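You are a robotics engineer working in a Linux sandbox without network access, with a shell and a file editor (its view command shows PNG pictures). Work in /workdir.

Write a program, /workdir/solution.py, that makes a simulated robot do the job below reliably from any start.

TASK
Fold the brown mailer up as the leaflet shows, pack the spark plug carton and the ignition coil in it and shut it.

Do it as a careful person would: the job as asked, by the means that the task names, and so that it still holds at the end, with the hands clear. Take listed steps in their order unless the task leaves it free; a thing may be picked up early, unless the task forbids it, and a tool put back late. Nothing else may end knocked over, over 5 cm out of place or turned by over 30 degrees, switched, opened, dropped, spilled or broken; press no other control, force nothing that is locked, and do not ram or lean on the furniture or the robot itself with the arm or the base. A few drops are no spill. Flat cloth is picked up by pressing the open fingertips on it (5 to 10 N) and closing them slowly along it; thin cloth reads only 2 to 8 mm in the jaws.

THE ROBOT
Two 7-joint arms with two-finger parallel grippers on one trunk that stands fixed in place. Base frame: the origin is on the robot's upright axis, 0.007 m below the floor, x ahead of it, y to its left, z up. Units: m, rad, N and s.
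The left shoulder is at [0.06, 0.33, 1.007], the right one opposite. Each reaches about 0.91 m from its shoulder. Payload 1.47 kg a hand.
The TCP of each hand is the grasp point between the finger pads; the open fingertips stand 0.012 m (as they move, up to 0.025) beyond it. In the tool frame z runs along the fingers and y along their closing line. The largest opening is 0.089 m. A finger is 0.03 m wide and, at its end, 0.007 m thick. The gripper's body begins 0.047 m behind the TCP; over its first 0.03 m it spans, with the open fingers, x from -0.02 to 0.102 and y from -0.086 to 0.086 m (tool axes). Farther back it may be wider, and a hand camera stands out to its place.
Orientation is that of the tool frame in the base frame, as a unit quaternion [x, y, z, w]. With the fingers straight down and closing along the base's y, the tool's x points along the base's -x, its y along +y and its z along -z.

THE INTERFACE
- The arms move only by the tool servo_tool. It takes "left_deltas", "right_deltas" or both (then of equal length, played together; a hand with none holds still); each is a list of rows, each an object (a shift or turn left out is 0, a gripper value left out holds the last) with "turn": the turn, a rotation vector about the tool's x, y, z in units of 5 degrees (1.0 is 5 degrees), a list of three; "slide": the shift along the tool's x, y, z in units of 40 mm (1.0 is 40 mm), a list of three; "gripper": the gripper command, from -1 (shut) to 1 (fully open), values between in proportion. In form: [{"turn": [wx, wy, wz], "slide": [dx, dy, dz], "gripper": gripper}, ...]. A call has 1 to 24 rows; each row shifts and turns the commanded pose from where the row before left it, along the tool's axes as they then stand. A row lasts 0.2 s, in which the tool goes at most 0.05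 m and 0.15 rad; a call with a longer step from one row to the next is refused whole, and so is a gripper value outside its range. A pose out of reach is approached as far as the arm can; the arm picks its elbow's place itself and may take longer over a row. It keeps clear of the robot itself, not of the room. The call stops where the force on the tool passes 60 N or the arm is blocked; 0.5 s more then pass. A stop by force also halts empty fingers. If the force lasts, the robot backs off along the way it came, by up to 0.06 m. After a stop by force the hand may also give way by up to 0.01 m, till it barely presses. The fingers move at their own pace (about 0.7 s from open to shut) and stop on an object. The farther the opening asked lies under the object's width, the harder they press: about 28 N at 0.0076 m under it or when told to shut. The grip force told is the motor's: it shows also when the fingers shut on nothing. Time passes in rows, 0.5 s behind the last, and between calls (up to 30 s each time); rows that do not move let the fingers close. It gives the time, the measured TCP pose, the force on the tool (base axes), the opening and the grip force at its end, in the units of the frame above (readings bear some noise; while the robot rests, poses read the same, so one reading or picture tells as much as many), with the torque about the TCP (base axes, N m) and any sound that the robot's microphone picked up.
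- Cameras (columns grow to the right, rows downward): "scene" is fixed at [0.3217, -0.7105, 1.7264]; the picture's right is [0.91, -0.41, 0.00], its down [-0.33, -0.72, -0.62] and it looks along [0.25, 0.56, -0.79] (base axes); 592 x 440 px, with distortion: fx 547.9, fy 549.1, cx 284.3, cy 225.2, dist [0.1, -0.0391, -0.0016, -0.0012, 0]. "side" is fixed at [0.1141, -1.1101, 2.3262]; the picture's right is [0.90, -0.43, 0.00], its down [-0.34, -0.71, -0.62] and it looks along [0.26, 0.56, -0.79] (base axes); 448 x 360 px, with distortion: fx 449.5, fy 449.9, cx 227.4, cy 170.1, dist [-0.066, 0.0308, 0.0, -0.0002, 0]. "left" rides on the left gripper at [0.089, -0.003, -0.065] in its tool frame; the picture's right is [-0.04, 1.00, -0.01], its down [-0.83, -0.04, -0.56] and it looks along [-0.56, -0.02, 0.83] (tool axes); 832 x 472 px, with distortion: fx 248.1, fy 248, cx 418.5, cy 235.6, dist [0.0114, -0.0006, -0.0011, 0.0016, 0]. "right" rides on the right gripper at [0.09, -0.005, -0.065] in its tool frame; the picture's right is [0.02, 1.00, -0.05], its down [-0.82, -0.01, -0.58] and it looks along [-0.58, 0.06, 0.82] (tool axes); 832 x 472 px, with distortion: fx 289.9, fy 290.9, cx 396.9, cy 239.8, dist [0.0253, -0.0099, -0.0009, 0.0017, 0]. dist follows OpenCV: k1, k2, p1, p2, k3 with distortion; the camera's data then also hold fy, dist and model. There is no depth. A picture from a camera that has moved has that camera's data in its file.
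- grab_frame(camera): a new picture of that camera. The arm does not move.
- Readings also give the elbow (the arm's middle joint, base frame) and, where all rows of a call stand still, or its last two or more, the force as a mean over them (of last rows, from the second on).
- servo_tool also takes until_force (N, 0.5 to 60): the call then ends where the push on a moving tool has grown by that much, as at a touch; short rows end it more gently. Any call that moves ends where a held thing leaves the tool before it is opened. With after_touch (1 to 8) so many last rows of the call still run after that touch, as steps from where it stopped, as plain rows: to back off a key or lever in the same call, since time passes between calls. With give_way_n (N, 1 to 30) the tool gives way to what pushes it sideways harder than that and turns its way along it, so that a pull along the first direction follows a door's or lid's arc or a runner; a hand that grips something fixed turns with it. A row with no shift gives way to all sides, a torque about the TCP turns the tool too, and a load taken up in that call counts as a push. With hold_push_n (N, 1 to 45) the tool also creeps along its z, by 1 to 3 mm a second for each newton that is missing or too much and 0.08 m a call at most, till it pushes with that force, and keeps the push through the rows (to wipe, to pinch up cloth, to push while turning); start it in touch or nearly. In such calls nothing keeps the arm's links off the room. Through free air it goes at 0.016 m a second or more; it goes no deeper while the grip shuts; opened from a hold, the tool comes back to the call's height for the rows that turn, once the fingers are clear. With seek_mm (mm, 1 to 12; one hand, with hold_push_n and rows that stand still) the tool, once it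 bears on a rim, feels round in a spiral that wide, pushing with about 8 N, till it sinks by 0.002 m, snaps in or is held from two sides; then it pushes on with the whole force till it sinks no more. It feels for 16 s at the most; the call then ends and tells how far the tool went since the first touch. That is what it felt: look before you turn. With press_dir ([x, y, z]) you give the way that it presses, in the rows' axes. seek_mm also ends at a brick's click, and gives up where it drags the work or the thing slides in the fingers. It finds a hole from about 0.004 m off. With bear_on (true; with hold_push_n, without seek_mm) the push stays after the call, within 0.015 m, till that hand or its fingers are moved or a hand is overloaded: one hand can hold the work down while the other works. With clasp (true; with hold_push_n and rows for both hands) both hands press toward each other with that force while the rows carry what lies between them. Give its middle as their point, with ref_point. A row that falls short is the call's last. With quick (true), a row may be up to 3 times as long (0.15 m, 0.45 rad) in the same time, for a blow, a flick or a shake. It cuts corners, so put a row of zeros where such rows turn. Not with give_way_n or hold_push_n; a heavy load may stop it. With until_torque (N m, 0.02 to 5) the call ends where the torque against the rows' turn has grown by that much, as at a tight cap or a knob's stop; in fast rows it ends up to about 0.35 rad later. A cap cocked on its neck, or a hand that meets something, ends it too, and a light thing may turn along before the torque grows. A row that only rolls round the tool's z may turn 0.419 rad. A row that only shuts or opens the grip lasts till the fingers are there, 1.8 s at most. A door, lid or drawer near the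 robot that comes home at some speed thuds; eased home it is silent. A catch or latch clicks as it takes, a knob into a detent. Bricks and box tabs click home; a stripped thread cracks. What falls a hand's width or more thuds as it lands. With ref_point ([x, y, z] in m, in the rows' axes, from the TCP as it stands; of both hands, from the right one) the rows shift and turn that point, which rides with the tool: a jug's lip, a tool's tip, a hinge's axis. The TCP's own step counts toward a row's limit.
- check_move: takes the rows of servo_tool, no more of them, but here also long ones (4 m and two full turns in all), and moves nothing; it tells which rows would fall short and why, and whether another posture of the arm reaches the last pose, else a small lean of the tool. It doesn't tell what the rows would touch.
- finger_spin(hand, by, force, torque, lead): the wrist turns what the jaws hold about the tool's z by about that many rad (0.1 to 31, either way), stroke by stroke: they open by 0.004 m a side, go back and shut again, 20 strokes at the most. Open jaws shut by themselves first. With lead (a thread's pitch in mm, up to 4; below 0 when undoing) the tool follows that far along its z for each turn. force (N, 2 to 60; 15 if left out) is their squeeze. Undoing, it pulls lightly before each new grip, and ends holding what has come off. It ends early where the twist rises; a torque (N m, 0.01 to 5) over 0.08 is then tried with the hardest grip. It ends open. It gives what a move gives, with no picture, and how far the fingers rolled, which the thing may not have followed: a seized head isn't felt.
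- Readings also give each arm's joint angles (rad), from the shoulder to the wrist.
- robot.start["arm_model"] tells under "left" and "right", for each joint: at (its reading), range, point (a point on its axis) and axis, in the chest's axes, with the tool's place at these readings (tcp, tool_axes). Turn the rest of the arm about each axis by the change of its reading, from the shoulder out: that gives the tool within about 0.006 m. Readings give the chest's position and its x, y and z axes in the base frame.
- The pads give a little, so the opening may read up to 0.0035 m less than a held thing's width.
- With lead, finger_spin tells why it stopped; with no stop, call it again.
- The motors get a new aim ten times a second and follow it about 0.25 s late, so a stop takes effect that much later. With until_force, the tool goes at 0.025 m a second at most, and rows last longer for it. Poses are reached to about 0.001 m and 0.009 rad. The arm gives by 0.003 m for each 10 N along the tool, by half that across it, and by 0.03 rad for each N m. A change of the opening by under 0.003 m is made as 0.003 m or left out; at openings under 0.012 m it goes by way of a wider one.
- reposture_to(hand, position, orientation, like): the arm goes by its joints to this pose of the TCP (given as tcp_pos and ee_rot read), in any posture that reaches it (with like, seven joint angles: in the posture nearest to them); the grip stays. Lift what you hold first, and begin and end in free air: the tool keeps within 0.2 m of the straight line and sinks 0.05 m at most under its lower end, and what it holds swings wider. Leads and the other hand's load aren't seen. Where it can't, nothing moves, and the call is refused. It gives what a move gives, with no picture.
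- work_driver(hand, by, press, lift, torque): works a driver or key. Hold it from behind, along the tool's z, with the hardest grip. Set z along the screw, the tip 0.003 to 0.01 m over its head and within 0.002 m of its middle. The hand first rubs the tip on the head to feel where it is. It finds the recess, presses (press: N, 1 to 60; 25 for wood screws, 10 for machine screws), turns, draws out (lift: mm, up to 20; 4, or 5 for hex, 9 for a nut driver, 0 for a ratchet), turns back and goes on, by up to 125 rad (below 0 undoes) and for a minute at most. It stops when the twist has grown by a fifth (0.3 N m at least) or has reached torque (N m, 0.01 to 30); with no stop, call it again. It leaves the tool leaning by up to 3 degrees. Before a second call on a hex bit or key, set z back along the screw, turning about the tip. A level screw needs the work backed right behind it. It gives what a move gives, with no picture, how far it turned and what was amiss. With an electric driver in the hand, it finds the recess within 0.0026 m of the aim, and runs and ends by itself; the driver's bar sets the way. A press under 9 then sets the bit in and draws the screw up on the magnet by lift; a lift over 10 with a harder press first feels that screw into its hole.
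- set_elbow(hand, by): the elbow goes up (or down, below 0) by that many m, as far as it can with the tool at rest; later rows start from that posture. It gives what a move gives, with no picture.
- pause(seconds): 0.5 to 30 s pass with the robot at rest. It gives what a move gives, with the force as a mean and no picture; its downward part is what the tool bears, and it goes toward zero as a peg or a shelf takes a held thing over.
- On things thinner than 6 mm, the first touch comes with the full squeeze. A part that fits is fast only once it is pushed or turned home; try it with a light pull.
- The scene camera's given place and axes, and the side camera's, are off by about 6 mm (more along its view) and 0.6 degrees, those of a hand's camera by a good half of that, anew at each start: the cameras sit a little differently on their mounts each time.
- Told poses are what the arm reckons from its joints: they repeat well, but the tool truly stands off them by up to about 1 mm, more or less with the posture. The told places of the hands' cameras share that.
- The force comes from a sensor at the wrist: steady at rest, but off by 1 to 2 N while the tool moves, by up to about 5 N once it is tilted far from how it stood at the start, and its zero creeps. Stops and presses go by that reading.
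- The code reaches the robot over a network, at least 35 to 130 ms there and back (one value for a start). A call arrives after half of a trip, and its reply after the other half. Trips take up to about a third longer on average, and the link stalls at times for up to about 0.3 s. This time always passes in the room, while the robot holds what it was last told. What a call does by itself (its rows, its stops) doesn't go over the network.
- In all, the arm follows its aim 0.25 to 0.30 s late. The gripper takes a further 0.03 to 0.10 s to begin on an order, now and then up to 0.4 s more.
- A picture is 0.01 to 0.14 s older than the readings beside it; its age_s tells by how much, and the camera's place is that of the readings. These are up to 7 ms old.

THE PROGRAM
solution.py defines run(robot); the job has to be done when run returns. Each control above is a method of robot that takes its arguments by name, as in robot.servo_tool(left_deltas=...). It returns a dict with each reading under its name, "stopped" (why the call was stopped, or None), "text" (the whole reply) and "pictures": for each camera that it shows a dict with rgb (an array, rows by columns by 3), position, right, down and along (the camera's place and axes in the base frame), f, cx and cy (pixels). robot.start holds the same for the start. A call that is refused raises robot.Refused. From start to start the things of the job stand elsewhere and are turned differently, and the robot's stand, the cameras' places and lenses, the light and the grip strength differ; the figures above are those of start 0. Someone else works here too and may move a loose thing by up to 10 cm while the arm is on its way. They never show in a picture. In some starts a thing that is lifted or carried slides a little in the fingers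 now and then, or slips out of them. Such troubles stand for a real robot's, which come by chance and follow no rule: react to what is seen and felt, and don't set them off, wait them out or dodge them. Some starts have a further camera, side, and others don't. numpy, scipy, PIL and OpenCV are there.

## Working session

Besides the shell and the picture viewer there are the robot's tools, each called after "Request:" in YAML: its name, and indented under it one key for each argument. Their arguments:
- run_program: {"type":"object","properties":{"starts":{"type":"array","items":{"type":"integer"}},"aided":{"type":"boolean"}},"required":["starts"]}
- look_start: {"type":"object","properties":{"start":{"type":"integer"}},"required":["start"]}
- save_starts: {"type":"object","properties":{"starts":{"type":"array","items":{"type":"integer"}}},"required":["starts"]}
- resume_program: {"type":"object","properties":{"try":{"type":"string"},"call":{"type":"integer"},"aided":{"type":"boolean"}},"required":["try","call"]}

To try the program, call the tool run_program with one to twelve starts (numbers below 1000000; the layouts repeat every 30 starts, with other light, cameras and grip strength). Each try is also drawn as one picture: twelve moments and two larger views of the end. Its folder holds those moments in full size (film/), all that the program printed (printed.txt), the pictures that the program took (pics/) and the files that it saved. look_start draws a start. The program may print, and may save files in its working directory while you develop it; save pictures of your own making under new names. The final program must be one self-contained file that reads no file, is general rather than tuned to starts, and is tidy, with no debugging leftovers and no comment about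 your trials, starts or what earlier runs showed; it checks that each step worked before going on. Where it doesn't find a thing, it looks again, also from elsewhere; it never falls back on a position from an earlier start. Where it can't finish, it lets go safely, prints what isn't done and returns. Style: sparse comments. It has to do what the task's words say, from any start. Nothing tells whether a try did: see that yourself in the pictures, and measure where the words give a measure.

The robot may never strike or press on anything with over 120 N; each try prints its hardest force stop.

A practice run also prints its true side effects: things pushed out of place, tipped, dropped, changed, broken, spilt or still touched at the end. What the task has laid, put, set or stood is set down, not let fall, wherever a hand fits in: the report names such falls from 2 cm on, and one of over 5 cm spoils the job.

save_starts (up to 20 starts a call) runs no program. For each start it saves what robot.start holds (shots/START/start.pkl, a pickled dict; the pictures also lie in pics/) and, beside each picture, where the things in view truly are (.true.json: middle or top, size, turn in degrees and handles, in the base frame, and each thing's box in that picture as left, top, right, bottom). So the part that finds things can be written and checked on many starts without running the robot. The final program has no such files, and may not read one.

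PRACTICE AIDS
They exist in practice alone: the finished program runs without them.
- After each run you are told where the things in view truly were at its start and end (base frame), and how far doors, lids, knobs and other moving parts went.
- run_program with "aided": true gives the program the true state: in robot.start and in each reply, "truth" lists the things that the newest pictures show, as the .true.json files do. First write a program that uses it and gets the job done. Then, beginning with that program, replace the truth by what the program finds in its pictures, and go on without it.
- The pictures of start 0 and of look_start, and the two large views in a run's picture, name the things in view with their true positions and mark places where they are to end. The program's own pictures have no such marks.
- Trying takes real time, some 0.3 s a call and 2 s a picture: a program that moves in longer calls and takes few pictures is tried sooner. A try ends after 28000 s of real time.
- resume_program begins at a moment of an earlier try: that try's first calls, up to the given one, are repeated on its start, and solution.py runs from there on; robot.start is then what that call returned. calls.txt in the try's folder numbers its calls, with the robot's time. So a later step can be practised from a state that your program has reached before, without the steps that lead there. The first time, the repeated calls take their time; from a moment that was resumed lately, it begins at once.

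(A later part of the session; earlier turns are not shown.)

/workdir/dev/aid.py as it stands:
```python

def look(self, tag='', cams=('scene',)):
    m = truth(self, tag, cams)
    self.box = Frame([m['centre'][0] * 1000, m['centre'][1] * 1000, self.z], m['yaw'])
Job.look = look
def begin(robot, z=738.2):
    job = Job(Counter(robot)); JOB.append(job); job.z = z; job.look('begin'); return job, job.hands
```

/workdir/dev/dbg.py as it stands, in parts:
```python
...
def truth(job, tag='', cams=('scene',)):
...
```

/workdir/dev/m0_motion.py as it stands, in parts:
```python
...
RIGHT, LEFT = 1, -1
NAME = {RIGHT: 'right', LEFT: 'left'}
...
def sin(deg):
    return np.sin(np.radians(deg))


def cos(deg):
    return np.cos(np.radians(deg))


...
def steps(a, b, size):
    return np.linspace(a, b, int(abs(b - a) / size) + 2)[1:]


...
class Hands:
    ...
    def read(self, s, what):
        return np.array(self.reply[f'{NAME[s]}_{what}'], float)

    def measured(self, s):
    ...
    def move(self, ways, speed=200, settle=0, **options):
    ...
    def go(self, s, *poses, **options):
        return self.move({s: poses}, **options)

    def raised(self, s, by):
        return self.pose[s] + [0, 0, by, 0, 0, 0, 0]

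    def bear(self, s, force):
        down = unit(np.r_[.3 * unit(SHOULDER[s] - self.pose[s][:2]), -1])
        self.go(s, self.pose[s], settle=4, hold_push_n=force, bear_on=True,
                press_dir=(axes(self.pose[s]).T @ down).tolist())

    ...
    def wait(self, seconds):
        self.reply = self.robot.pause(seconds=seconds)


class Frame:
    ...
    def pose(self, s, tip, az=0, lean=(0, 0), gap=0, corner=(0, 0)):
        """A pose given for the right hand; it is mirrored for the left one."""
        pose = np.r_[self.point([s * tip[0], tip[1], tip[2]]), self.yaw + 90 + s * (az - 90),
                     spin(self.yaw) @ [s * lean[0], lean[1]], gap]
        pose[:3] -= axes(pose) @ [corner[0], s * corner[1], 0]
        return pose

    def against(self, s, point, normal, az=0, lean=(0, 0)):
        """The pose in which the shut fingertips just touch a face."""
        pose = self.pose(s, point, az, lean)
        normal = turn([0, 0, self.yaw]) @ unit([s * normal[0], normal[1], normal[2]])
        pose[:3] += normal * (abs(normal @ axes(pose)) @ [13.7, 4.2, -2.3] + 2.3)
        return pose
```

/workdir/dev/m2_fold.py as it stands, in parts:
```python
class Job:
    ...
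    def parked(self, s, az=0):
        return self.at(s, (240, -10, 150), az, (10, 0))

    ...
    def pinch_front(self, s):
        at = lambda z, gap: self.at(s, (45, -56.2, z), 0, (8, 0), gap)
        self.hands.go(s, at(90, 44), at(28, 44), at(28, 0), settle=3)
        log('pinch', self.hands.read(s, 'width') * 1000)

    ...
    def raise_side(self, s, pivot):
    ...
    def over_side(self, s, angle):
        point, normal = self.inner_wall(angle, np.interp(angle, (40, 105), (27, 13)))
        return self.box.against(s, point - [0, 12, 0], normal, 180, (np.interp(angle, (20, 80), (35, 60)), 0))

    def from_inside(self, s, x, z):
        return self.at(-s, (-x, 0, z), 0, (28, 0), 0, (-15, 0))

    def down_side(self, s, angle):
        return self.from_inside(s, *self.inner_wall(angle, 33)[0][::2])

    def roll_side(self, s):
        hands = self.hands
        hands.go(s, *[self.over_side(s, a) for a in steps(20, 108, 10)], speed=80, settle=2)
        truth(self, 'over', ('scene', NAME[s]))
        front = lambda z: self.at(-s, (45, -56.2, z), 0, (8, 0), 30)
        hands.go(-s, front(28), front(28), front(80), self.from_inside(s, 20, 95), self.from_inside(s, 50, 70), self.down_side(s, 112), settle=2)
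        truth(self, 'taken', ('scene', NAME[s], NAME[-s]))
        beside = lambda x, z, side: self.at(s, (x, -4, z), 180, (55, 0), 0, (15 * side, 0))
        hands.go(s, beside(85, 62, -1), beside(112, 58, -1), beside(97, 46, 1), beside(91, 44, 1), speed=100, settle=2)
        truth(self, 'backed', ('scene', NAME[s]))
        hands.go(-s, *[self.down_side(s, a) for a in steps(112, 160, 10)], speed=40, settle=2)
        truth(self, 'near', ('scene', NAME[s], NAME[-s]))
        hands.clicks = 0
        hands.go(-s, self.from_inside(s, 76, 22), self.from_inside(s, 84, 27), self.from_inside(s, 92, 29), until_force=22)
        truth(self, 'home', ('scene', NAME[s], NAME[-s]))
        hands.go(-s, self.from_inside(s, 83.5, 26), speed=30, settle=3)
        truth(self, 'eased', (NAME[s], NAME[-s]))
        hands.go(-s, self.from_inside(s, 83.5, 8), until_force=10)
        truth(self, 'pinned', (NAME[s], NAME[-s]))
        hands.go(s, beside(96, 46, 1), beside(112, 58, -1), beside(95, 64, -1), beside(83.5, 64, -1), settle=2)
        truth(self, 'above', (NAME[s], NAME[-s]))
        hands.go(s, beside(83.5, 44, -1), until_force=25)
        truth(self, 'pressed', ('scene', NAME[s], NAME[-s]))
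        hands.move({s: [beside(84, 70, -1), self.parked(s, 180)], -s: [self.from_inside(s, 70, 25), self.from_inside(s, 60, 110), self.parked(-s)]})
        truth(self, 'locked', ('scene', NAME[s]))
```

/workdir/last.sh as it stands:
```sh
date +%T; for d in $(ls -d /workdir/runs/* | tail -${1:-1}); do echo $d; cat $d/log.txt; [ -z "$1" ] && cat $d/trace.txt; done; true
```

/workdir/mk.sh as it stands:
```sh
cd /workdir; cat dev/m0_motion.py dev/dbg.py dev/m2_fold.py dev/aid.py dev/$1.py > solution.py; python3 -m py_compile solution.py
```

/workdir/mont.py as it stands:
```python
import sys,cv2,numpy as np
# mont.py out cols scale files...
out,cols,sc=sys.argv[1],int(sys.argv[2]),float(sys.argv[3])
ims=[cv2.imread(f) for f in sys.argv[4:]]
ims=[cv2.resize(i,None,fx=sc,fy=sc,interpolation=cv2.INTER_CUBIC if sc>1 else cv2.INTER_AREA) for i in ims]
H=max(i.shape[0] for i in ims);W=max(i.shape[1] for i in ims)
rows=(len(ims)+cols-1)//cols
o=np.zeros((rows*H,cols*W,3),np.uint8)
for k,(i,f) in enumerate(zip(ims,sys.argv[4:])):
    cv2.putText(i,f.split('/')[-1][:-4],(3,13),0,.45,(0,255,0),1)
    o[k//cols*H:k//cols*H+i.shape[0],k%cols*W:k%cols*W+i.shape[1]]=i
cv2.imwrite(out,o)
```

```bash
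cd /workdir && sh last.sh | cut -c1-180
```

```text
07:13:34
/workdir/runs/026_start7
begin call 1 t 226.3 [0.547, -0.022, 0.739] -88.0 0 fw=90 l=2 lbe=90 lfe=90 liw=8 low=90 lwt=9 rbe=80 rfe=82 row=1 rwt=1
over call 4 t 229.4 [0.547, -0.022, 0.739] -88.0 0 bw=85 fw=90 l=2 lbe=90 lfe=90 liw=8 low=90 lwt=83 rbe=80 rfe=82 row=1
taken call 8 t 233.1 [0.547, -0.02, 0.739] -88.0 0 bw=85 fw=90 l=2 lbe=90 lfe=90 liw=16 low=90 lwt=96 rbe=80 rfe=82 tf=1
backed call 11 t 235.6 [0.547, -0.021, 0.739] -88.0 0 bw=86 fw=89 l=2 lbe=90 lfe=90 liw=14 low=90 lwt=98 rbe=80 rfe=82 tf=1
near call 15 t 237.8 [0.547, -0.021, 0.739] -88.0 0 bw=86 fw=89 l=2 lbe=90 lfe=90 liw=58 low=90 lwt=100 rbe=80 rfe=82 row=1
home call 19 t 239.8 [0.549, -0.016, 0.74] -88.0 0 bw=86 fw=89 l=2 lbe=90 lfe=90 liw=104 low=90 lwt=71 rbe=80 rfe=82 tf=1
eased call 22 t 241.7 [0.549, -0.022, 0.74] -87.0 0 bw=86 fw=89 l=2 lbe=90 lfe=90 liw=97 low=90 lwt=83 rbe=80 rfe=82 tf=1
  ! 243.5 ['heard: click, click']
pinned call 25 t 243.5 [0.549, -0.021, 0.739] -87.0 0 bw=88 fw=89 l=2 lbe=90 lfe=90 liw=96 low=90 lwt=84 rbe=80 rfe=82
above call 28 t 245.5 [0.549, -0.02, 0.739] -87.0 0 bw=88 fw=89 l=2 lbe=90 lfe=90 liw=95 low=90 lwt=84 rbe=80 rfe=82 tf=1
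pressed call 32 t 247.2 [0.549, -0.02, 0.739] -87.0 0 bw=88 fw=89 l=2 lbe=90 lfe=90 liw=85 low=90 lwt=96 rbe=80 rfe=82 tf=1
locked call 35 t 252.1 [0.548, -0.016, 0.74] -87.0 0 lbe=90 lfe=90 liw=85 low=90 lwt=96 rbe=80 rfe=82 riw=1 tf=1
229.4 l tip -66.0 -10.5 70.0 | err 0.1 1.5 1.9 0 -0 0 | F -0.2 0.2 2.3 | w 0.0 | q 0.0 0.5 0.2 2.1 1.4 0.9 -2.5 | el 0.32 
233.1 r tip -39.3 -0.6 37.4 | err -0.1 -0.6 -0.6 0 -0 0 | F 0.6 0.9 0.9 | w 0.0 | q -0.0 0.6 0.6 2.0 0.3 0.5 1.8 | el -0.31 
235.6 l tip -99.9 -4.3 31.2 | err -0.3 -0.3 -0.5 0 -0 0 | F -1.0 -0.1 -0.5 | w 0.0 | q 0.0 0.5 0.2 2.1 1.3 0.9 -2.5 | el 0.32 
237.8 r tip -58.2 -0.3 17.9 | err -0.4 -0.3 -0.1 0 -0 0 | F 2.3 0.8 1.0 | w 0.0 | q 0.0 0.7 0.6 1.9 0.2 0.4 1.8 | el -0.30 
239.8 r tip -71.5 1.7 18.9 | err 7.3 1.7 -3.0 -0 -0 1 | F 9.6 1.7 -0.2 | w 0.0 | q 0.1 0.7 0.5 1.9 0.2 0.4 1.8 | el -0.29 
241.7 r tip -69.7 -0.5 18.2 | err 0.6 -0.5 -0.7 0 -0 0 | F 2.4 1.0 -0.1 | w 0.0 | q 0.0 0.7 0.6 1.9 0.2 0.4 1.8 | el -0.29 
243.5 r tip -70.7 0.3 9.5 | err -0.4 0.3 8.5 0 -0 0 | F 1.9 0.2 0.7 | w 0.0 | q 0.0 0.7 0.6 1.9 0.2 0.4 1.8 | el -0.29 STOP
245.5 l tip -75.6 -3.8 75.8 | err -0.7 0.2 -0.5 0 -0 -0 | F 0.5 -0.1 -0.4 | w 0.0 | q 0.0 0.4 0.2 2.1 1.3 0.9 -2.4 | el 0.31 
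247.2 l tip -72.6 -1.9 64.5 | err 2.3 2.1 8.2 -1 0 0 | F 1.8 -2.0 13.0 | w 0.0 | q 0.0 0.5 0.2 2.1 1.3 0.9 -2.4 | el 0.31 
252.1 l tip -240.8 -10.1 149.1 | err -0.8 -0.1 -0.9 0 -0 0 | F 0.2 -0.3 -0.2 | w 0.0 | q 0.2 0.1 -0.0 2.1 0.2 0.9 -1.5 | el 0.32 
252.1 r tip 239.8 -10.7 148.7 | err -0.2 -0.7 -1.3 -0 0 -0 | F 0.2 0.3 -0.2 | w 0.0 | q -0.4 0.1 0.4 2.1 0.2 1.0 1.5 | el -0.34 
```

```bash
cd /workdir
python3 - <<'E'
s=open('dev/m2_fold.py').read()
i=s.index('    def roll_side')
s=s[:i]+'''    def beside(self, s, x, z, corner):
        return self.at(s, (x, -4, z), 180, (55, 0), 0, (15 * corner, 0))

    def roll_side(self, s):
        hands = self.hands
        hands.go(s, *[self.over_side(s, a) for a in steps(20, 115, 10)], speed=80)
        front = lambda z: self.at(-s, (45, -56.2, z), 0, (8, 0), 30)
        hands.go(-s, front(28), front(28), front(80), self.from_inside(s, 20, 95), self.from_inside(s, 48, 80), self.down_side(s, 112))
        hands.go(s, self.beside(s, 85, 62, -1), self.beside(s, 112, 58, -1), speed=100)

    def lock_side(self, s):
        hands = self.hands
        inside, beside = lambda *a: self.from_inside(s, *a), lambda *a: self.beside(s, *a)
        hands.clicks = 0
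        for extra in (0, 3, 6):
            hands.go(s, beside(97, 46, 1), beside(91, 44, 1), speed=100)
            if not extra:
                hands.go(-s, *[self.down_side(s, a) for a in steps(112, 160, 10)], speed=50)
            hands.go(-s, inside(76, 22), inside(84, 27), inside(92 + extra, 29), speed=25, settle=2)
            truth(self, 'home', (NAME[s],))
            hands.go(-s, inside(83.5, 26), inside(83.5, 26), inside(83.5, 14.5), speed=25, settle=2)
            truth(self, 'pinned', (NAME[s],))
            hands.go(s, beside(96, 46, 1), beside(112, 58, -1), beside(95, 64, -1), beside(83.5, 64, -1))
            hands.go(s, beside(83.5, 54.5 - extra, -1), speed=20, settle=2)
            truth(self, 'pressed', (NAME[s],))
            hands.go(s, beside(85, 66, -1), beside(112, 60, -1))
            if hands.clicks >= 2:
                break
        hands.go(-s, inside(75, 25), inside(60, 110))
        truth(self, 'locked', ('scene', NAME[s]))

    def swap(self, s):
        self.hands.move({s: [self.parked(s, 180)], -s: [self.parked(-s)]})

    def through_wing(self, s, out, gap):
        return self.at(s, (69 + out * sin(70), 58, 108 + out * cos(70)), 180, (70, 0), gap)

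    def over_lid(self, s, x, y, z, gap=44):
        return self.at(s, (x, y, z), 0, (15, 0), gap)

    def clamp_tuck(self, s):
        self.hands.go(s, self.over_lid(s, 30, 43, 172), self.over_lid(s, 30, 42, 138), self.over_lid(s, 30, 47, 133, 26),
                      self.over_lid(s, 30, 56, 133, 0), speed=40, settle=3)
        truth(self, 'clamped %.1f' % self.hands.measured(s)[6], ('scene', NAME[-s]))

    def fold_tuck(self, s):
        hands = self.hands
        hands.go(-s, self.at(-s, (200, 58, 160), 180, (60, 0), 40), self.through_wing(-s, 75, 40), self.through_wing(-s, 0, 40), self.through_wing(-s, 0, 0), settle=3)
        truth(self, 'wing pinched %.1f' % hands.measured(-s)[6], ('scene', NAME[-s]))
        hands.go(s, self.over_lid(s, 150, 10, 245), self.over_lid(s, 20, 100, 240), self.over_lid(s, -15, 100, 205))
        hands.go(s, *[self.over_lid(s, -15, 83 - 40 * sin(a) + 4 * cos(a), 166 + 38 * cos(a) + 5 * sin(a)) for a in steps(0, 90, 15)], speed=50, settle=2)
        truth(self, 'tuck over', ('scene', NAME[-s]))
        self.clamp_tuck(s)
        hands.go(-s, self.through_wing(-s, 0, 16), self.through_wing(-s, 0, 16), self.through_wing(-s, 80, 16))

    def on_wing(self, s, angle):
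        off = 2 + 6.5 * abs(cos(angle))
        swing = np.interp(angle, (40, 130), (0, 22))
        return self.at(s, (80 + 36 * cos(angle) + off * sin(angle), 58 - 36 * sin(angle) + off * cos(angle), 130),
                       180 - swing, (62 * cos(swing), -62 * sin(swing)), 0, (15, 0))

    def fold_wing(self, s, top=158):
        hands = self.hands
        at = lambda x, y: self.at(s, (x, y, 130), 180, (62, 0), 0, (15, 0))
        hands.go(s, at(155, 60), at(150, 85), at(116, 85))
        hands.go(s, *[self.on_wing(s, a) for a in steps(0, top, 12)], speed=60)
        hands.wait(5)
        truth(self, 'wing over', ('scene', NAME[s]))
        hands.go(s, *[self.on_wing(s, a) for a in steps(top, 80, 20)], at(150, 0), speed=100)
        truth(self, 'wing rest', ('scene', NAME[s]))
        hands.go(-s, self.over_lid(-s, 30, 50, 133, 24), self.over_lid(-s, 30, 42, 138), self.over_lid(-s, 30, 43, 190), self.over_lid(-s, 150, 20, 200), speed=100)
        truth(self, 'tuck rest', ('scene', NAME[s]))
'''
open('dev/m2_fold.py','w').write(s)
E
cat > dev/x_click.py <<'E'
def run(robot):
    job, h = begin(robot); s = RIGHT
    job.swap(s); job.look('free')
    job.pinch_front(-s); job.look('pinched')
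    job.raise_side(s, 90); job.roll_side(s); job.lock_side(s)
    job.swap(s); job.look('free')
    job.fold_tuck(LEFT); job.fold_wing(RIGHT)
    job.swap(LEFT); job.look('free')
    h.go(RIGHT, job.over_lid(RIGHT, 150, 20, 200), job.over_lid(RIGHT, 30, 43, 190))
    job.clamp_tuck(RIGHT); job.fold_wing(LEFT)
    job.swap(LEFT); job.look('free', ('left', 'right', 'scene'))
E
sh mk.sh x_click
```

```text
(no output)
```

Request:
resume_program:
  try: "026_start7"
  call: 153
  aided: true

```text
start 7: the program ran to its end; ended at 364 s after 76 calls; force stops 0; side effects: none; picture: runs/027_start7/film.png
truly, at the start (base frame, m): brown mailer middle [0.593, -0.028, 0.739], turned -100.0 degrees; spark plug carton middle [0.674, -0.309, 0.752], turned 40.0 degrees; brown mailer inside top [0.597, -0.029, 0.741], turned -100.0 degrees; ignition coil middle [0.748, 0.234, 0.75], turned 121.0 degrees; brown mailer left front ear middle [0.531, 0.095, 0.739], turned to -0.0 degrees (shut 90.0, open 0.0); brown mailer right front ear middle [0.494, -0.124, 0.739], turned to -0.0 degrees (shut 90.0, open 0.0); brown mailer front wall middle [0.511, -0.014, 0.739], turned to -0.0 degrees (shut 90.0, open 0.0); brown mailer right inner wall middle [0.564, -0.202, 0.739], turned to 0.0 degrees (shut 90.0, open 0.0); brown mailer right wall top middle [0.569, -0.173, 0.739], turned to 0.0 degrees (shut 90.0, open 0.0); brown mailer right outer wall middle [0.574, -0.144, 0.739], turned to -0.0 degrees (shut 90.0, open 0.0); brown mailer left outer wall middle [0.613, 0.087, 0.739], turned to -0.0 degrees (shut 90.0, open 0.0); brown mailer left wall top middle [0.618, 0.117, 0.739], turned to 0.0 degrees (shut 90.0, open 0.0); brown mailer left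 inner wall middle [0.623, 0.146, 0.739], turned to 0.0 degrees (shut 90.0, open 0.0); brown mailer right back ear middle [0.656, -0.152, 0.739], turned to 0.0 degrees (shut 90.0, open 0.0)
truly, at the end (base frame, m): brown mailer middle [0.565, -0.016, 0.739], turned -87.0 degrees; spark plug carton middle [0.674, -0.309, 0.752], turned 40.0 degrees; ignition coil middle [0.748, 0.234, 0.75], turned 121.0 degrees; brown mailer right lid wing middle [0.604, -0.1, 0.85], turned to 70.9 degrees (shut 90.0, open 0.0); brown mailer left lid wing middle [0.595, 0.072, 0.85], turned to 70.9 degrees (shut 90.0, open 0.0); brown mailer right wall top middle [0.569, -0.103, 0.794], turned to 83.8 degrees (shut 90.0, open 0.0); brown mailer left wall top middle [0.56, 0.071, 0.794], turned to 94.5 degrees (shut 90.0, open 0.0); brown mailer right outer wall middle [0.57, -0.106, 0.767], turned to 89.5 degrees (shut 90.0, open 0.0); brown mailer left outer wall middle [0.56, 0.074, 0.767], turned to 89.5 degrees (shut 90.0, open 0.0); brown mailer right inner wall middle [0.569, -0.099, 0.768], turned to 95.4 degrees (shut 90.0, open 0.0); brown mailer left inner wall middle [0.56, 0.068, 0.767], turned to 84.7 degrees (shut 90.0, open 0.0); brown mailer left back ear middle [0.591, 0.073, 0.765], turned to 89.5 degrees (shut 90.0, open 0.0); brown mailer tuck flap middle [0.593, -0.014, 0.897], turned to 104.3 degrees (shut 90.0, open 0.0); brown mailer lid middle [0.618, -0.013, 0.849], turned to 2.2 degrees (shut 90.0, open 0.0); brown mailer front wall middle [0.508, -0.019, 0.766], turned to 89.9 degrees (shut 90.0, open 0.0); brown mailer back wall middle [0.621, -0.013, 0.767], turned to 90.1 degrees (shut 90.0, open 0.0)
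truly, parts that move: brown mailer left front ear turns from 90 (shut) to 0 (open) degrees: -0 at the start, -0 to 90 on the way, 89.5 at the end; brown mailer right front ear turns from 90 (shut) to 0 (open) degrees: -0 at the start, -0 to 90 on the way, 89.5 at the end; brown mailer front wall turns from 90 (shut) to 0 (open) degrees: -0 at the start, -0 to 90.1 on the way, 89.9 at the end; brown mailer right inner wall turns from 90 (shut) to 0 (open) degrees: 0 at the start, 0 to 107.9 on the way, 95.4 at the end; brown mailer right wall top turns from 90 (shut) to 0 (open) degrees: 0 at the start, 0 to 100.4 on the way, 83.8 at the end; brown mailer right outer wall turns from 90 (shut) to 0 (open) degrees: -0 at the start, -0.2 to 90.4 on the way, 89.5 at the end; brown mailer left outer wall turns from 90 (shut) to 0 (open) degrees: -0 at the start, -0 to 90.4 on the way, 89.5 at the end; brown mailer left wall top turns from 90 (shut) to 0 (open) degrees: 0 at the start, 0 to 100.5 on the way, 94.5 at the end
```

```bash
cd /workdir && sh last.sh 1 | sed -E 's/ (lbe|lfe|rbe|rfe)=[0-9]+//g' | cut -c1-180; ls runs/027_start7/pics | grep png | tail -32 | tr '\n' ' '
```

```text
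07:20:39
/workdir/runs/027_start7
begin call 1 t 252.3 [0.548, -0.016, 0.74] -87.0 0 liw=85 low=90 lwt=96 riw=1 rwt=1
free call 4 t 259.5 [0.548, -0.016, 0.74] -87.0 0 liw=85 low=90 lwt=96 riw=1 rwt=1
pinch 2.4
pinched call 6 t 263.8 [0.549, -0.016, 0.739] -87.0 0 bw=88 fw=90 l=2 liw=85 low=90 lwt=94
tipped call 9 t 266.5 [0.55, -0.015, 0.754] -87.0 9 bw=88 fw=90 l=2 liw=85 low=90 lwt=94 riw=1 rwt=1
side up call 14 t 271.7 [0.55, -0.016, 0.739] -87.0 0 bw=88 fw=90 liw=85 low=90 lwt=94 riw=7 row=90 rwt=8
home call 21 t 284.4 [0.552, -0.02, 0.74] -87.0 0 bw=88 fw=90 l=2 liw=85 low=90 lwt=94 riw=108 row=90 rwt=72 tf=1
  ! 286.9 ['heard: click, click']
pinned call 23 t 286.9 [0.552, -0.017, 0.739] -88.0 0 bw=89 fw=90 l=2 liw=85 low=90 lwt=94 riw=97 row=90 rwt=84 tf=1
pressed call 26 t 290.1 [0.552, -0.018, 0.739] -88.0 0 bw=89 fw=90 l=2 liw=85 low=90 lwt=94 riw=96 row=90 rwt=84 tf=1
locked call 30 t 292.6 [0.552, -0.018, 0.739] -88.0 0 bw=89 fw=90 l=2 liw=85 low=90 lwt=94 riw=95 row=90 rwt=84 tf=1
free call 32 t 295.2 [0.552, -0.018, 0.739] -88.0 0 l=2 liw=85 low=90 lwt=94 riw=95 row=90 rwt=84 tf=1
wing pinched 2.4 call 35 t 300.3 [0.552, -0.017, 0.74] -88.0 1 bw=89 fw=90 l=1 liw=85 lwt=94 riw=95 row=90 rwt=84 tf=1
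tuck over call 39 t 306.0 [0.551, -0.018, 0.741] -88.0 1 bw=89 fw=90 l=2 liw=85 lwt=94 riw=95 row=90 rwt=84 tf=73
clamped 6.5 call 42 t 310.2 [0.552, -0.017, 0.741] -88.0 2 bw=90 l=2 liw=85 low=90 lwt=94 riw=95 row=90 rwt=84 tf=172
wing over call 48 t 323.4 [0.56, -0.015, 0.747] -87.0 5 bw=90 fw=90 l=7 liw=85 lwt=94 riw=95 rlw=122 row=90 rwt=84 tf=172
wing rest call 51 t 325.8 [0.558, -0.015, 0.74] -88.0 1 bw=90 l=4 liw=85 low=90 lwt=94 riw=95 rlw=71 row=90 rwt=84 tf=172
tuck rest call 54 t 329.4 [0.558, -0.015, 0.739] -88.0 0 fw=90 l=2 liw=85 low=90 lwt=94 riw=95 rlw=71 row=90 rwt=84 tf=104
free call 57 t 336.4 [0.558, -0.015, 0.739] -88.0 0 l=2 liw=85 low=90 lwt=94 riw=95 rlw=71 row=90 rwt=84 tf=104
clamped 7.1 call 61 t 342.1 [0.559, -0.015, 0.742] -88.0 2 bw=90 fw=90 l=3 liw=85 lwt=94 riw=95 rlw=71 row=90 rwt=84 tf=172
wing over call 66 t 355.1 [0.565, -0.021, 0.742] -89.0 3 bw=90 l=4 liw=85 llw=122 low=90 lwt=94 riw=95 rlw=71 rwt=84 tf=172
wing rest call 69 t 357.5 [0.562, -0.016, 0.739] -87.0 0 bw=90 l=1 liw=85 llw=71 low=90 lwt=94 rlw=71 rwt=84 tf=172
tuck rest call 72 t 361.1 [0.565, -0.016, 0.739] -87.0 0 l=2 liw=85 llw=71 low=90 lwt=94 riw=95 rlw=71 row=90 rwt=84 tf=104
free call 76 t 364.1 [0.565, -0.016, 0.739] -87.0 0 bw=90 fw=90 l=2 liw=85 llw=71 low=90 lwt=94 riw=95 rlw=71 row=90 rwt=84 tf=104
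203_scene.png 204_right.png 211_right.png 214_right.png 217_right.png 220_scene.png 221_right.png 223_scene.png 225_scene.png 226_right.png 229_scene.png 230_right.png 232_scene.png 233_right.png 238_scene.png 239_right.png 241_scene.png 242_right.png 244_scene.png 245_right.png 248_scene.png 251_scene.png 252_left.png 256_scene.png 257_left.png 259_scene.png 260_left.png 262_scene.png 263_left.png 265_left.png 266_right.png 267_scene.png 
```

```bash
cd /workdir
P=runs/027_start7/pics; python3 mont.py /tmp/m.png 2 1.0 $P/238_scene.png $P/239_right.png $P/267_scene.png $P/257_left.png; sed -n '20,30p' runs/027_start7/trace.txt
```

```text
291.2 r tip 101.8 -5.1 72.4 | err -1.6 -1.1 0.1 0 0 0 | F 0.9 -0.1 -0.1 | w 0.0 | q -0.8 0.8 1.0 2.1 0.6 0.7 -2.1 | el -0.46 
292.6 l tip 45.5 -0.9 101.5 | err -1.2 -0.9 -1.4 0 -0 -0 | F 0.5 -0.3 -0.5 | w 0.0 | q 0.4 0.5 0.2 1.9 0.5 0.6 1.8 | el 0.25 
295.2 r tip 239.4 -10.0 150.8 | err -0.6 0.0 0.8 -0 -0 0 | F 0.4 0.1 -0.2 | w 0.0 | q -0.7 0.2 0.8 2.0 0.0 1.0 -1.5 | el -0.36 
295.2 l tip -240.3 -10.0 151.2 | err -0.3 -0.0 1.2 -0 -0 -0 | F 0.1 0.1 -0.2 | w 0.0 | q 0.2 0.1 -0.0 2.1 0.2 0.9 1.6 | el 0.32 
300.3 r tip 67.5 57.7 107.2 | err -1.5 -0.3 -0.8 -0 -0 -0 | F 1.0 -0.0 -0.5 | w 2.4 | q -0.7 1.0 0.9 1.8 0.7 0.9 -2.1 | el -0.46 
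303.2 l tip 15.8 100.2 205.0 | err 0.8 0.2 0.0 0 -0 -0 | F -0.0 -0.4 0.0 | w 44.0 | q 0.4 0.7 0.1 1.1 0.2 1.2 2.0 | el 0.23 
306.0 l tip 16.5 41.9 174.3 | err 1.5 -1.1 3.3 -0 -0 -0 | F 1.0 -0.0 3.5 | w 45.2 | q 0.5 0.5 0.1 1.5 0.2 1.0 2.0 | el 0.24 
310.2 l tip -29.0 56.3 138.4 | err 1.0 0.3 5.4 -0 -0 -0 | F -0.0 -1.2 8.4 | w 6.5 | q 0.4 0.5 0.1 1.6 0.2 0.9 1.9 | el 0.26 
312.5 r tip 144.5 57.7 134.8 | err 0.4 -0.3 -0.5 -0 -0 -0 | F 1.2 -0.1 -0.5 | w 16.0 | q -0.8 0.9 0.9 1.8 0.6 1.0 -2.1 | el -0.49 
314.0 r tip 123.3 85.7 116.5 | err 0.3 0.7 -0.3 -0 0 0 | F 1.8 0.2 -0.5 | w 0.0 | q -0.7 0.9 0.8 1.7 0.6 1.0 -2.0 | el -0.46 
317.8 r tip 60.3 32.1 113.9 | err 4.1 -2.3 -2.9 -0 -0 1 | F 10.1 -5.8 -0.2 | w 0.0 | q -0.9 0.8 1.2 2.2 1.2 0.3 -2.3 | el -0.47 
```

View /tmp/m.png

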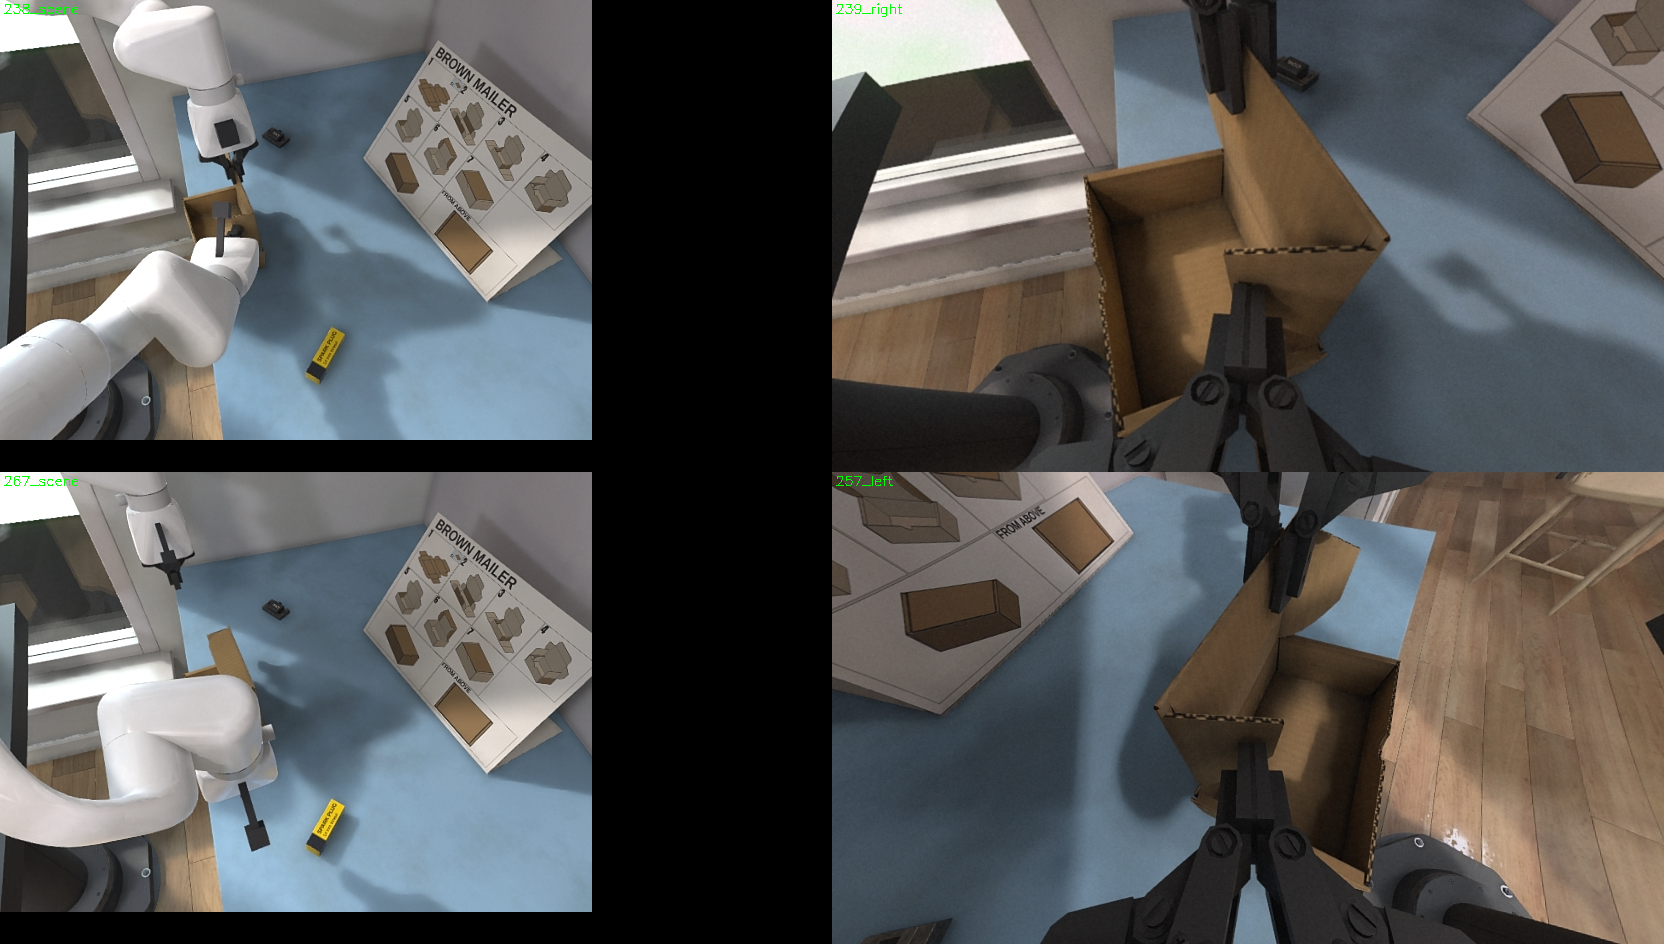

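```bash
cd /workdir && cat >> dev/m2_fold.py <<'E'

    def on_lid(self, s, angle, x=10, radius=92):
        along, normal = np.array([0, -sin(angle), cos(angle)]), np.array([0, cos(angle), sin(angle)])
        x, swing = np.interp(angle, (15, 50), (66, x)), np.interp(angle, (0, 40), (0, 0))
        return self.box.against(s, [x, 56.2, 55.6] + radius * along + 1.2 * normal, normal, 180, (np.interp(angle, (15, 50), (55, 35)), 0))

    def pin_corner(self, s):
        at = lambda z: self.at(s, (85.5, -44, z), 0, (22, 0), 0, (-15, 0))
        self.hands.go(s, self.at(s, (170, -44, 100), 0, (22, 0)), at(70))
        self.hands.go(s, at(50), speed=15, until_force=5)
        self.hands.bear(s, 15)

    def shut_lid(self, s):
        hands = self.hands
        self.pin_corner(-s)
        self.look('pinned')
        hands.go(s, self.at(s, (200, 80, 170), 180, (55, 0)), self.on_lid(s, -15))
        a = -15
        for b in (20, 40, 55, 65, 75, 92):
            hands.go(s, *[self.on_lid(s, c) for c in steps(a, b, 8)], until_force=15)
            truth(self, 'lid %d' % b, ('scene', NAME[s]))
            a = b
        hands.wait(3)
        hands.go(s, hands.raised(s, 60))
        truth(self, 'released', ('scene', NAME[s]))
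        hands.wait(15)
        truth(self, 'later', ('scene', NAME[s]))
E
cat > dev/x_lid.py <<'E'
def run(robot):
    job, h = begin(robot)
    job.shut_lid(LEFT)
E
sh mk.sh x_lid; cat > ll.sh <<'E'
sh /workdir/last.sh ${1:-1} | sed -E 's/ (lbe|lfe|rbe|rfe|liw|low|lwt|riw|row|rwt)=[0-9]+//g' | cut -c1-180
E
```

```text
(no output)
```

Request:
resume_program:
  try: "027_start7"
  call: 229
  aided: true

```text
start 7: the program ran to its end; ended at 407 s after 31 calls; force stops 0; side effects: rt box on the floor; picture: runs/028_start7/film.png
truly, at the start (base frame, m): brown mailer middle [0.593, -0.028, 0.739], turned -100.0 degrees; spark plug carton middle [0.674, -0.309, 0.752], turned 40.0 degrees; brown mailer inside top [0.597, -0.029, 0.741], turned -100.0 degrees; ignition coil middle [0.748, 0.234, 0.75], turned 121.0 degrees; brown mailer left front ear middle [0.531, 0.095, 0.739], turned to -0.0 degrees (shut 90.0, open 0.0); brown mailer right front ear middle [0.494, -0.124, 0.739], turned to -0.0 degrees (shut 90.0, open 0.0); brown mailer front wall middle [0.511, -0.014, 0.739], turned to -0.0 degrees (shut 90.0, open 0.0); brown mailer right inner wall middle [0.564, -0.202, 0.739], turned to 0.0 degrees (shut 90.0, open 0.0); brown mailer right wall top middle [0.569, -0.173, 0.739], turned to 0.0 degrees (shut 90.0, open 0.0); brown mailer right outer wall middle [0.574, -0.144, 0.739], turned to -0.0 degrees (shut 90.0, open 0.0); brown mailer left outer wall middle [0.613, 0.087, 0.739], turned to -0.0 degrees (shut 90.0, open 0.0); brown mailer left wall top middle [0.618, 0.117, 0.739], turned to 0.0 degrees (shut 90.0, open 0.0); brown mailer left inner wall middle [0.623, 0.146, 0.739], turned to 0.0 degrees (shut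 90.0, open 0.0); brown mailer right back ear middle [0.656, -0.152, 0.739], turned to 0.0 degrees (shut 90.0, open 0.0)
truly, at the end (base frame, m): brown mailer middle [0.29, -0.156, 0.16], turned -170.0 degrees; spark plug carton middle [0.674, -0.309, 0.752], turned 40.0 degrees; brown mailer inside top [0.289, -0.152, 0.161], turned -170.0 degrees; ignition coil middle [0.748, 0.234, 0.75], turned 121.0 degrees
truly, parts that move: brown mailer left front ear turns from 90 (shut) to 0 (open) degrees: -0 at the start, -0 to -0 on the way, -0 at the end; brown mailer right front ear turns from 90 (shut) to 0 (open) degrees: -0 at the start, -0 to 90 on the way, 89.5 at the end; brown mailer front wall turns from 90 (shut) to 0 (open) degrees: -0 at the start, -0 to 90.1 on the way, 89.9 at the end; brown mailer right inner wall turns from 90 (shut) to 0 (open) degrees: 0 at the start, 0 to 107.9 on the way, 82.5 at the end; brown mailer right wall top turns from 90 (shut) to 0 (open) degrees: 0 at the start, 0 to 100.4 on the way, 96.8 at the end; brown mailer right outer wall turns from 90 (shut) to 0 (open) degrees: -0 at the start, -0.2 to 90.4 on the way, 89.4 at the end; brown mailer left outer wall turns from 90 (shut) to 0 (open) degrees: -0 at the start, -0 to 89.5 on the way, 89.5 at the end; brown mailer left wall top turns from 90 (shut) to 0 (open) degrees: 0 at the start, 0 to 96.7 on the way, 96.7 at the end
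```

```bash
cd /workdir && sh ll.sh; cat runs/028*/trace.txt; tail -2 runs/027_start7/calls.txt
```

```text
07:27:06
/workdir/runs/028_start7
begin call 1 t 364.4 [0.565, -0.016, 0.739] -87.0 0 l=2 llw=71 rlw=71 tf=104
pinned call 5 t 369.7 [0.565, -0.015, 0.739] -87.0 0 bw=90 fw=90 l=2 llw=71 rlw=71 tf=104
lid 20 call 9 t 375.6 [0.562, -0.014, 0.739] -85.0 0 fw=90 l=16 llw=71 rlw=71 tf=104
lid 40 call 12 t 378.3 [0.541, -0.006, 0.741] -72.0 1 bw=91 fw=90 l=21 llw=71 rlw=67 tf=104
lid 55 call 15 t 380.4 [0.521, -0.004, 0.741] -61.0 1 bw=91 fw=90 l=27 llw=70 rlw=65 tf=104
lid 65 call 18 t 381.8 [0.511, -0.005, 0.739] -56.0 0 bw=91 fw=90 l=28 llw=69 rlw=64 tf=104
lid 75 call 21 t 383.3 [0.503, -0.007, 0.739] -51.0 0 bw=91 fw=90 l=29 llw=66 rlw=61 tf=104
  ! 385.3 ['heard: thud, thud']
lid 92 call 24 t 385.3 [0.323, -0.052, 0.163] -120.0 149 
released call 28 t 390.9 [0.325, -0.075, 0.161] -130.0 148 
later call 31 t 406.7 [0.29, -0.156, 0.16] -170.0 148 
366.1 r tip 99.7 -44.1 63.8 | err 0.3 -0.1 -0.6 0 0 0 | F 1.2 0.1 -0.4 | w 0.0 | q -0.2 0.3 0.5 2.2 0.3 0.6 1.5 | el -0.33 
368.1 r tip 100.1 -43.8 52.6 | err 0.7 0.2 8.2 0 0 0 | F 0.8 -0.0 0.0 | w 0.0 | q -0.2 0.4 0.5 2.2 0.3 0.6 1.5 | el -0.34 STOP
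369.7 r tip 99.8 -43.7 51.8 | err -0.4 0.1 -0.8 0 -0 -1 | F 0.5 -2.9 16.9 | w 0.0 | q -0.2 0.4 0.5 2.2 0.4 0.6 1.5 | el -0.34 
372.6 l tip -66.7 90.0 141.4 | err -0.7 0.2 -0.5 0 0 -0 | F 0.0 0.0 -0.8 | w 0.0 | q -0.1 0.6 0.3 1.7 1.0 0.9 -2.0 | el 0.34 
375.6 l tip -58.5 35.0 145.4 | err -0.5 0.2 -0.3 -0 0 -0 | F -0.5 1.7 -0.2 | w 0.0 | q -0.1 0.4 0.4 1.9 1.0 0.9 -2.0 | el 0.33 
378.3 l tip -27.0 6.8 133.6 | err -1.0 1.0 0.3 0 -0 0 | F -1.4 1.8 0.8 | w 0.0 | q 0.0 0.4 0.4 2.0 0.9 0.7 -1.8 | el 0.31 
380.4 l tip -11.6 -11.1 118.8 | err -1.6 1.9 1.6 0 -0 -0 | F -2.7 1.8 2.3 | w 0.0 | q 0.1 0.4 0.3 2.0 0.7 0.6 -1.6 | el 0.29 
381.8 l tip -12.7 -17.7 110.3 | err -2.7 4.9 6.1 0 -1 0 | F -3.8 3.3 7.8 | w 0.0 | q 0.1 0.4 0.3 2.0 0.8 0.6 -1.7 | el 0.29 
383.3 l tip -14.4 -21.2 100.0 | err -4.4 8.8 10.6 0 -1 0 | F -6.5 5.4 14.3 | w 0.0 | q 0.1 0.4 0.4 2.0 0.8 0.6 -1.7 | el 0.29 
385.3 l tip -10.7 -36.1 61.5 | err -0.7 0.0 -0.5 -0 -0 -0 | F 0.4 -0.2 -0.2 | w 0.0 | q 0.1 0.4 0.4 2.1 0.8 0.5 -1.8 | el 0.29 
390.9 l tip -9.7 -35.1 121.6 | err 0.3 1.0 -0.4 -0 -0 -0 | F 0.1 0.2 -0.8 | w 0.0 | q 0.1 0.3 0.4 2.1 0.8 0.6 -1.7 | el 0.29 
228 364.3 s grab_frame
229 364.4 s grab_frame
```

```bash
cd /workdir
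python3 - <<'E'
s=open('dev/m2_fold.py').read()
i=s.index('    def on_wing')
s=s[:i]+'''    def unclamp(self, s):
        self.hands.go(s, self.over_lid(s, 30, 50, 133, 24), self.over_lid(s, 30, 42, 138), self.over_lid(s, 30, 43, 190), self.over_lid(s, 170, 20, 200), speed=100)

    def on_wing(self, s, angle):
        off = 2 + 6.5 * abs(cos(angle))
        return self.at(s, (80 + 35 * cos(angle) + off * sin(angle), 57 - 35 * sin(angle) + off * cos(angle), 103), 180, (62, 0), 0, (15, 0))

    def pin_side(self, s):
        at = lambda z: self.at(s, (85.5, -8, z), 0, (22, 0), 60, (-15, 0))
        self.hands.go(s, self.at(s, (170, -8, 100), 0, (22, 0), 60), at(70))
        self.hands.go(s, at(50), speed=15, until_force=5)
        self.hands.bear(s, 22)

    def fold_wing(self, s, top=170):
        hands = self.hands
        self.pin_side(-s)
        self.look('pinned')
        at = lambda x, y: self.at(s, (x, y, 103), 180, (62, 0), 0, (15, 0))
        hands.go(s, at(160, 60), at(150, 80), at(116, 80))
        hands.go(s, *[self.on_wing(s, a) for a in steps(0, 40, 12)], speed=60)
        truth(self, 'wing 40', ('scene', NAME[s]))
        hands.go(s, *[self.on_wing(s, a) for a in steps(40, top, 12)], speed=60)
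        hands.wait(6)
        truth(self, 'wing over', ('scene', NAME[s]))
        hands.go(s, *[self.on_wing(s, a) for a in steps(top, 80, 20)], at(150, 10), speed=100)
        truth(self, 'wing rest', ('scene', NAME[s]))

    def on_lid(self, s, angle, radius=92):
        along, normal = np.array([0, -sin(angle), cos(angle)]), np.array([0, cos(angle), sin(angle)])
        x, lean = np.interp(angle, (15, 50), (60, 10)), np.interp(angle, (15, 50), (55, 35))
        return self.box.against(s, [x, 56.2, 55.6] + radius * along + 1.2 * normal, normal, 180, (lean, 0))

    def shut_lid(self, s):
        hands = self.hands
        hands.go(s, self.at(s, (170, 85, 150), 180, (55, 0)), self.on_lid(s, -15))
        a = -15
        for b in (20, 40, 55, 65, 75, 85, 94):
            free = hands.go(s, *[self.on_lid(s, c) for c in steps(a, b, 8)], until_force=6 if b < 80 else 15)
            truth(self, 'lid %d' % b, ('scene', NAME[s]))
            a = b
            if not free:
                break
        hands.wait(3)
        hands.go(s, hands.raised(s, 60), speed=40)
        truth(self, 'released', ('scene', NAME[s]))
        hands.wait(15)
        truth(self, 'later', ('scene', NAME[s]))
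'''
open('dev/m2_fold.py','w').write(s)
E
cat > dev/x_lid.py <<'E'
def run(robot):
    job, h = begin(robot); s = RIGHT
    h.pose[LEFT][6] = h.pose[RIGHT][6] = 0
    h.go(s, job.through_wing(s, 0, 16), job.through_wing(s, 0, 16), job.through_wing(s, 80, 16))
    h.wait(10); job.unclamp(LEFT)
    job.fold_wing(RIGHT)
    h.go(LEFT, job.at(LEFT, (130, -8, 80), 0, (22, 0), 60))
    job.swap(LEFT); job.look('free')
    job.fold_wing(LEFT)
    job.shut_lid(LEFT)
E
sh mk.sh x_lid
```

```text
(no output)
```

Request:
resume_program:
  try: "027_start7"
  call: 195
  aided: true

```text
start 7: the program crashed; ended at 329 s after 5 calls; force stops 1, the hardest at 82 N; side effects: rt box flap is still touched; rt box front is still touched; picture: runs/029_start7/film.png
truly, at the start (base frame, m): brown mailer middle [0.593, -0.028, 0.739], turned -100.0 degrees; spark plug carton middle [0.674, -0.309, 0.752], turned 40.0 degrees; brown mailer inside top [0.597, -0.029, 0.741], turned -100.0 degrees; ignition coil middle [0.748, 0.234, 0.75], turned 121.0 degrees; brown mailer left front ear middle [0.531, 0.095, 0.739], turned to -0.0 degrees (shut 90.0, open 0.0); brown mailer right front ear middle [0.494, -0.124, 0.739], turned to -0.0 degrees (shut 90.0, open 0.0); brown mailer front wall middle [0.511, -0.014, 0.739], turned to -0.0 degrees (shut 90.0, open 0.0); brown mailer right inner wall middle [0.564, -0.202, 0.739], turned to 0.0 degrees (shut 90.0, open 0.0); brown mailer right wall top middle [0.569, -0.173, 0.739], turned to 0.0 degrees (shut 90.0, open 0.0); brown mailer right outer wall middle [0.574, -0.144, 0.739], turned to -0.0 degrees (shut 90.0, open 0.0); brown mailer left outer wall middle [0.613, 0.087, 0.739], turned to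 -0.0 degrees (shut 90.0, open 0.0); brown mailer left wall top middle [0.618, 0.117, 0.739], turned to 0.0 degrees (shut 90.0, open 0.0); brown mailer left inner wall middle [0.623, 0.146, 0.739], turned to 0.0 degrees (shut 90.0, open 0.0); brown mailer right back ear middle [0.656, -0.152, 0.739], turned to 0.0 degrees (shut 90.0, open 0.0)
truly, at the end (base frame, m): brown mailer middle [0.48, 0.096, 0.786], turned -92.0 degrees; spark plug carton middle [0.674, -0.309, 0.752], turned 40.0 degrees; brown mailer inside top [0.483, 0.096, 0.783], turned -92.0 degrees; ignition coil middle [0.748, 0.234, 0.75], turned 121.0 degrees; brown mailer lid middle [0.562, 0.093, 0.822], turned to 54.7 degrees (shut 90.0, open 0.0); brown mailer tuck flap middle [0.543, 0.094, 0.869], turned to 111.2 degrees (shut 90.0, open 0.0); brown mailer front wall middle [0.473, 0.096, 0.847], turned to 91.4 degrees (shut 90.0, open 0.0); brown mailer left wall top middle [0.528, 0.181, 0.816], turned to 91.4 degrees (shut 90.0, open 0.0); brown mailer back wall middle [0.534, 0.094, 0.753], turned to 88.1 degrees (shut 90.0, open 0.0); brown mailer left lid wing middle [0.564, 0.193, 0.823], turned to 0.2 degrees (shut 90.0, open 0.0); brown mailer left inner wall middle [0.506, 0.179, 0.801], turned to 87.9 degrees (shut 90.0, open 0.0); brown mailer right wall top middle [0.524, 0.007, 0.816], turned to 86.2 degrees (shut 90.0, open 0.0); brown mailer left outer wall middle [0.506, 0.185, 0.801], turned to 89.5 degrees (shut 90.0, open 0.0); brown mailer right inner wall middle [0.502, 0.011, 0.801], turned to 93.0 degrees (shut 90.0, open 0.0); brown mailer right lid wing middle [0.559, -0.006, 0.823], turned to -1.0 degrees (shut 90.0, open 0.0); brown mailer left back ear middle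 [0.522, 0.181, 0.773], turned to 89.5 degrees (shut 90.0, open 0.0)
truly, parts that move: brown mailer left front ear turns from 90 (shut) to 0 (open) degrees: -0 at the start, -0 to 89.5 on the way, 89.5 at the end; brown mailer right front ear turns from 90 (shut) to 0 (open) degrees: -0 at the start, -0 to 90 on the way, 89.5 at the end; brown mailer front wall turns from 90 (shut) to 0 (open) degrees: -0 at the start, -0 to 91.4 on the way, 91.4 at the end; brown mailer right inner wall turns from 90 (shut) to 0 (open) degrees: 0 at the start, 0 to 107.9 on the way, 93 at the end; brown mailer right wall top turns from 90 (shut) to 0 (open) degrees: 0 at the start, 0 to 100.4 on the way, 86.2 at the end; brown mailer right outer wall turns from 90 (shut) to 0 (open) degrees: -0 at the start, -0.2 to 90.4 on the way, 89.5 at the end; brown mailer left outer wall turns from 90 (shut) to 0 (open) degrees: -0 at the start, -0 to 89.5 on the way, 89.5 at the end; brown mailer left wall top turns from 90 (shut) to 0 (open) degrees: 0 at the start, 0 to 95.7 on the way, 91.4 at the end
Traceback (most recent call last):
  File "solution.py", line 527, in run
    job.fold_wing(RIGHT)
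    ~~~~~~~~~~~~~^^^^^^^
  File "solution.py", line 483, in fold_wing
    self.pin_side(-s)
    ~~~~~~~~~~~~~^^^^
  File "solution.py", line 477, in pin_side
    self.hands.go(s, self.at(s, (170, -8, 100), 0, (22, 0), 60), at(70))
    ~~~~~~~~~~~~~^^^^^^^^^^^^^^^^^^^^^^^^^^^^^^^^^^^^^^^^^^^^^^^^^^^^^^^
  File "solution.py", line 177, in go
    return self.move({s: poses}, **options)
           ~~~~~~~~~^^^^^^^^^^^^^^^^^^^^^^^
  File "solution.py", line 155, in move
    raise Trouble(f'a move was stopped: {stopped}')
<run_path>.Trouble: a move was stopped: stopped in row 5 (left hand): the force on the tool passed its limit at 82 N (the readings are from after the stop); the commanded pose is now the measured one
```

```bash
cd /workdir && sh ll.sh; tail -10 runs/029*/trace.txt
```

```text
07:30:34
/workdir/runs/029_start7
begin call 1 t 310.6 [0.552, -0.017, 0.741] -88.0 2 bw=90 l=2 tf=172
  ! 329.2 ['stopped in row 5 (left hand): the force on the tool passed its limit at 82 N (the readings are from after the stop); the commanded pose is now the measured one']
313.1 r tip 141.8 57.7 136.2 | err -2.4 -0.3 0.8 0 0 0 | F 1.2 -0.0 -0.4 | w 16.0 | q -0.8 0.9 0.9 1.8 0.6 1.0 -2.1 | el -0.48 
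327.3 l tip -171.0 19.4 193.9 | err -1.0 -0.6 -6.1 -0 0 -0 | F 0.5 -0.3 -1.1 | w 44.0 | q 0.2 0.2 -0.0 1.9 0.3 1.0 1.7 | el 0.31 
329.2 l tip -110.9 0.4 84.2 | err -11.5 8.4 19.8 0 -2 -1 | F 1.1 1.2 3.9 | w 60.0 | q 0.3 0.3 0.1 2.1 0.5 0.6 1.5 | el 0.29 STOP
```

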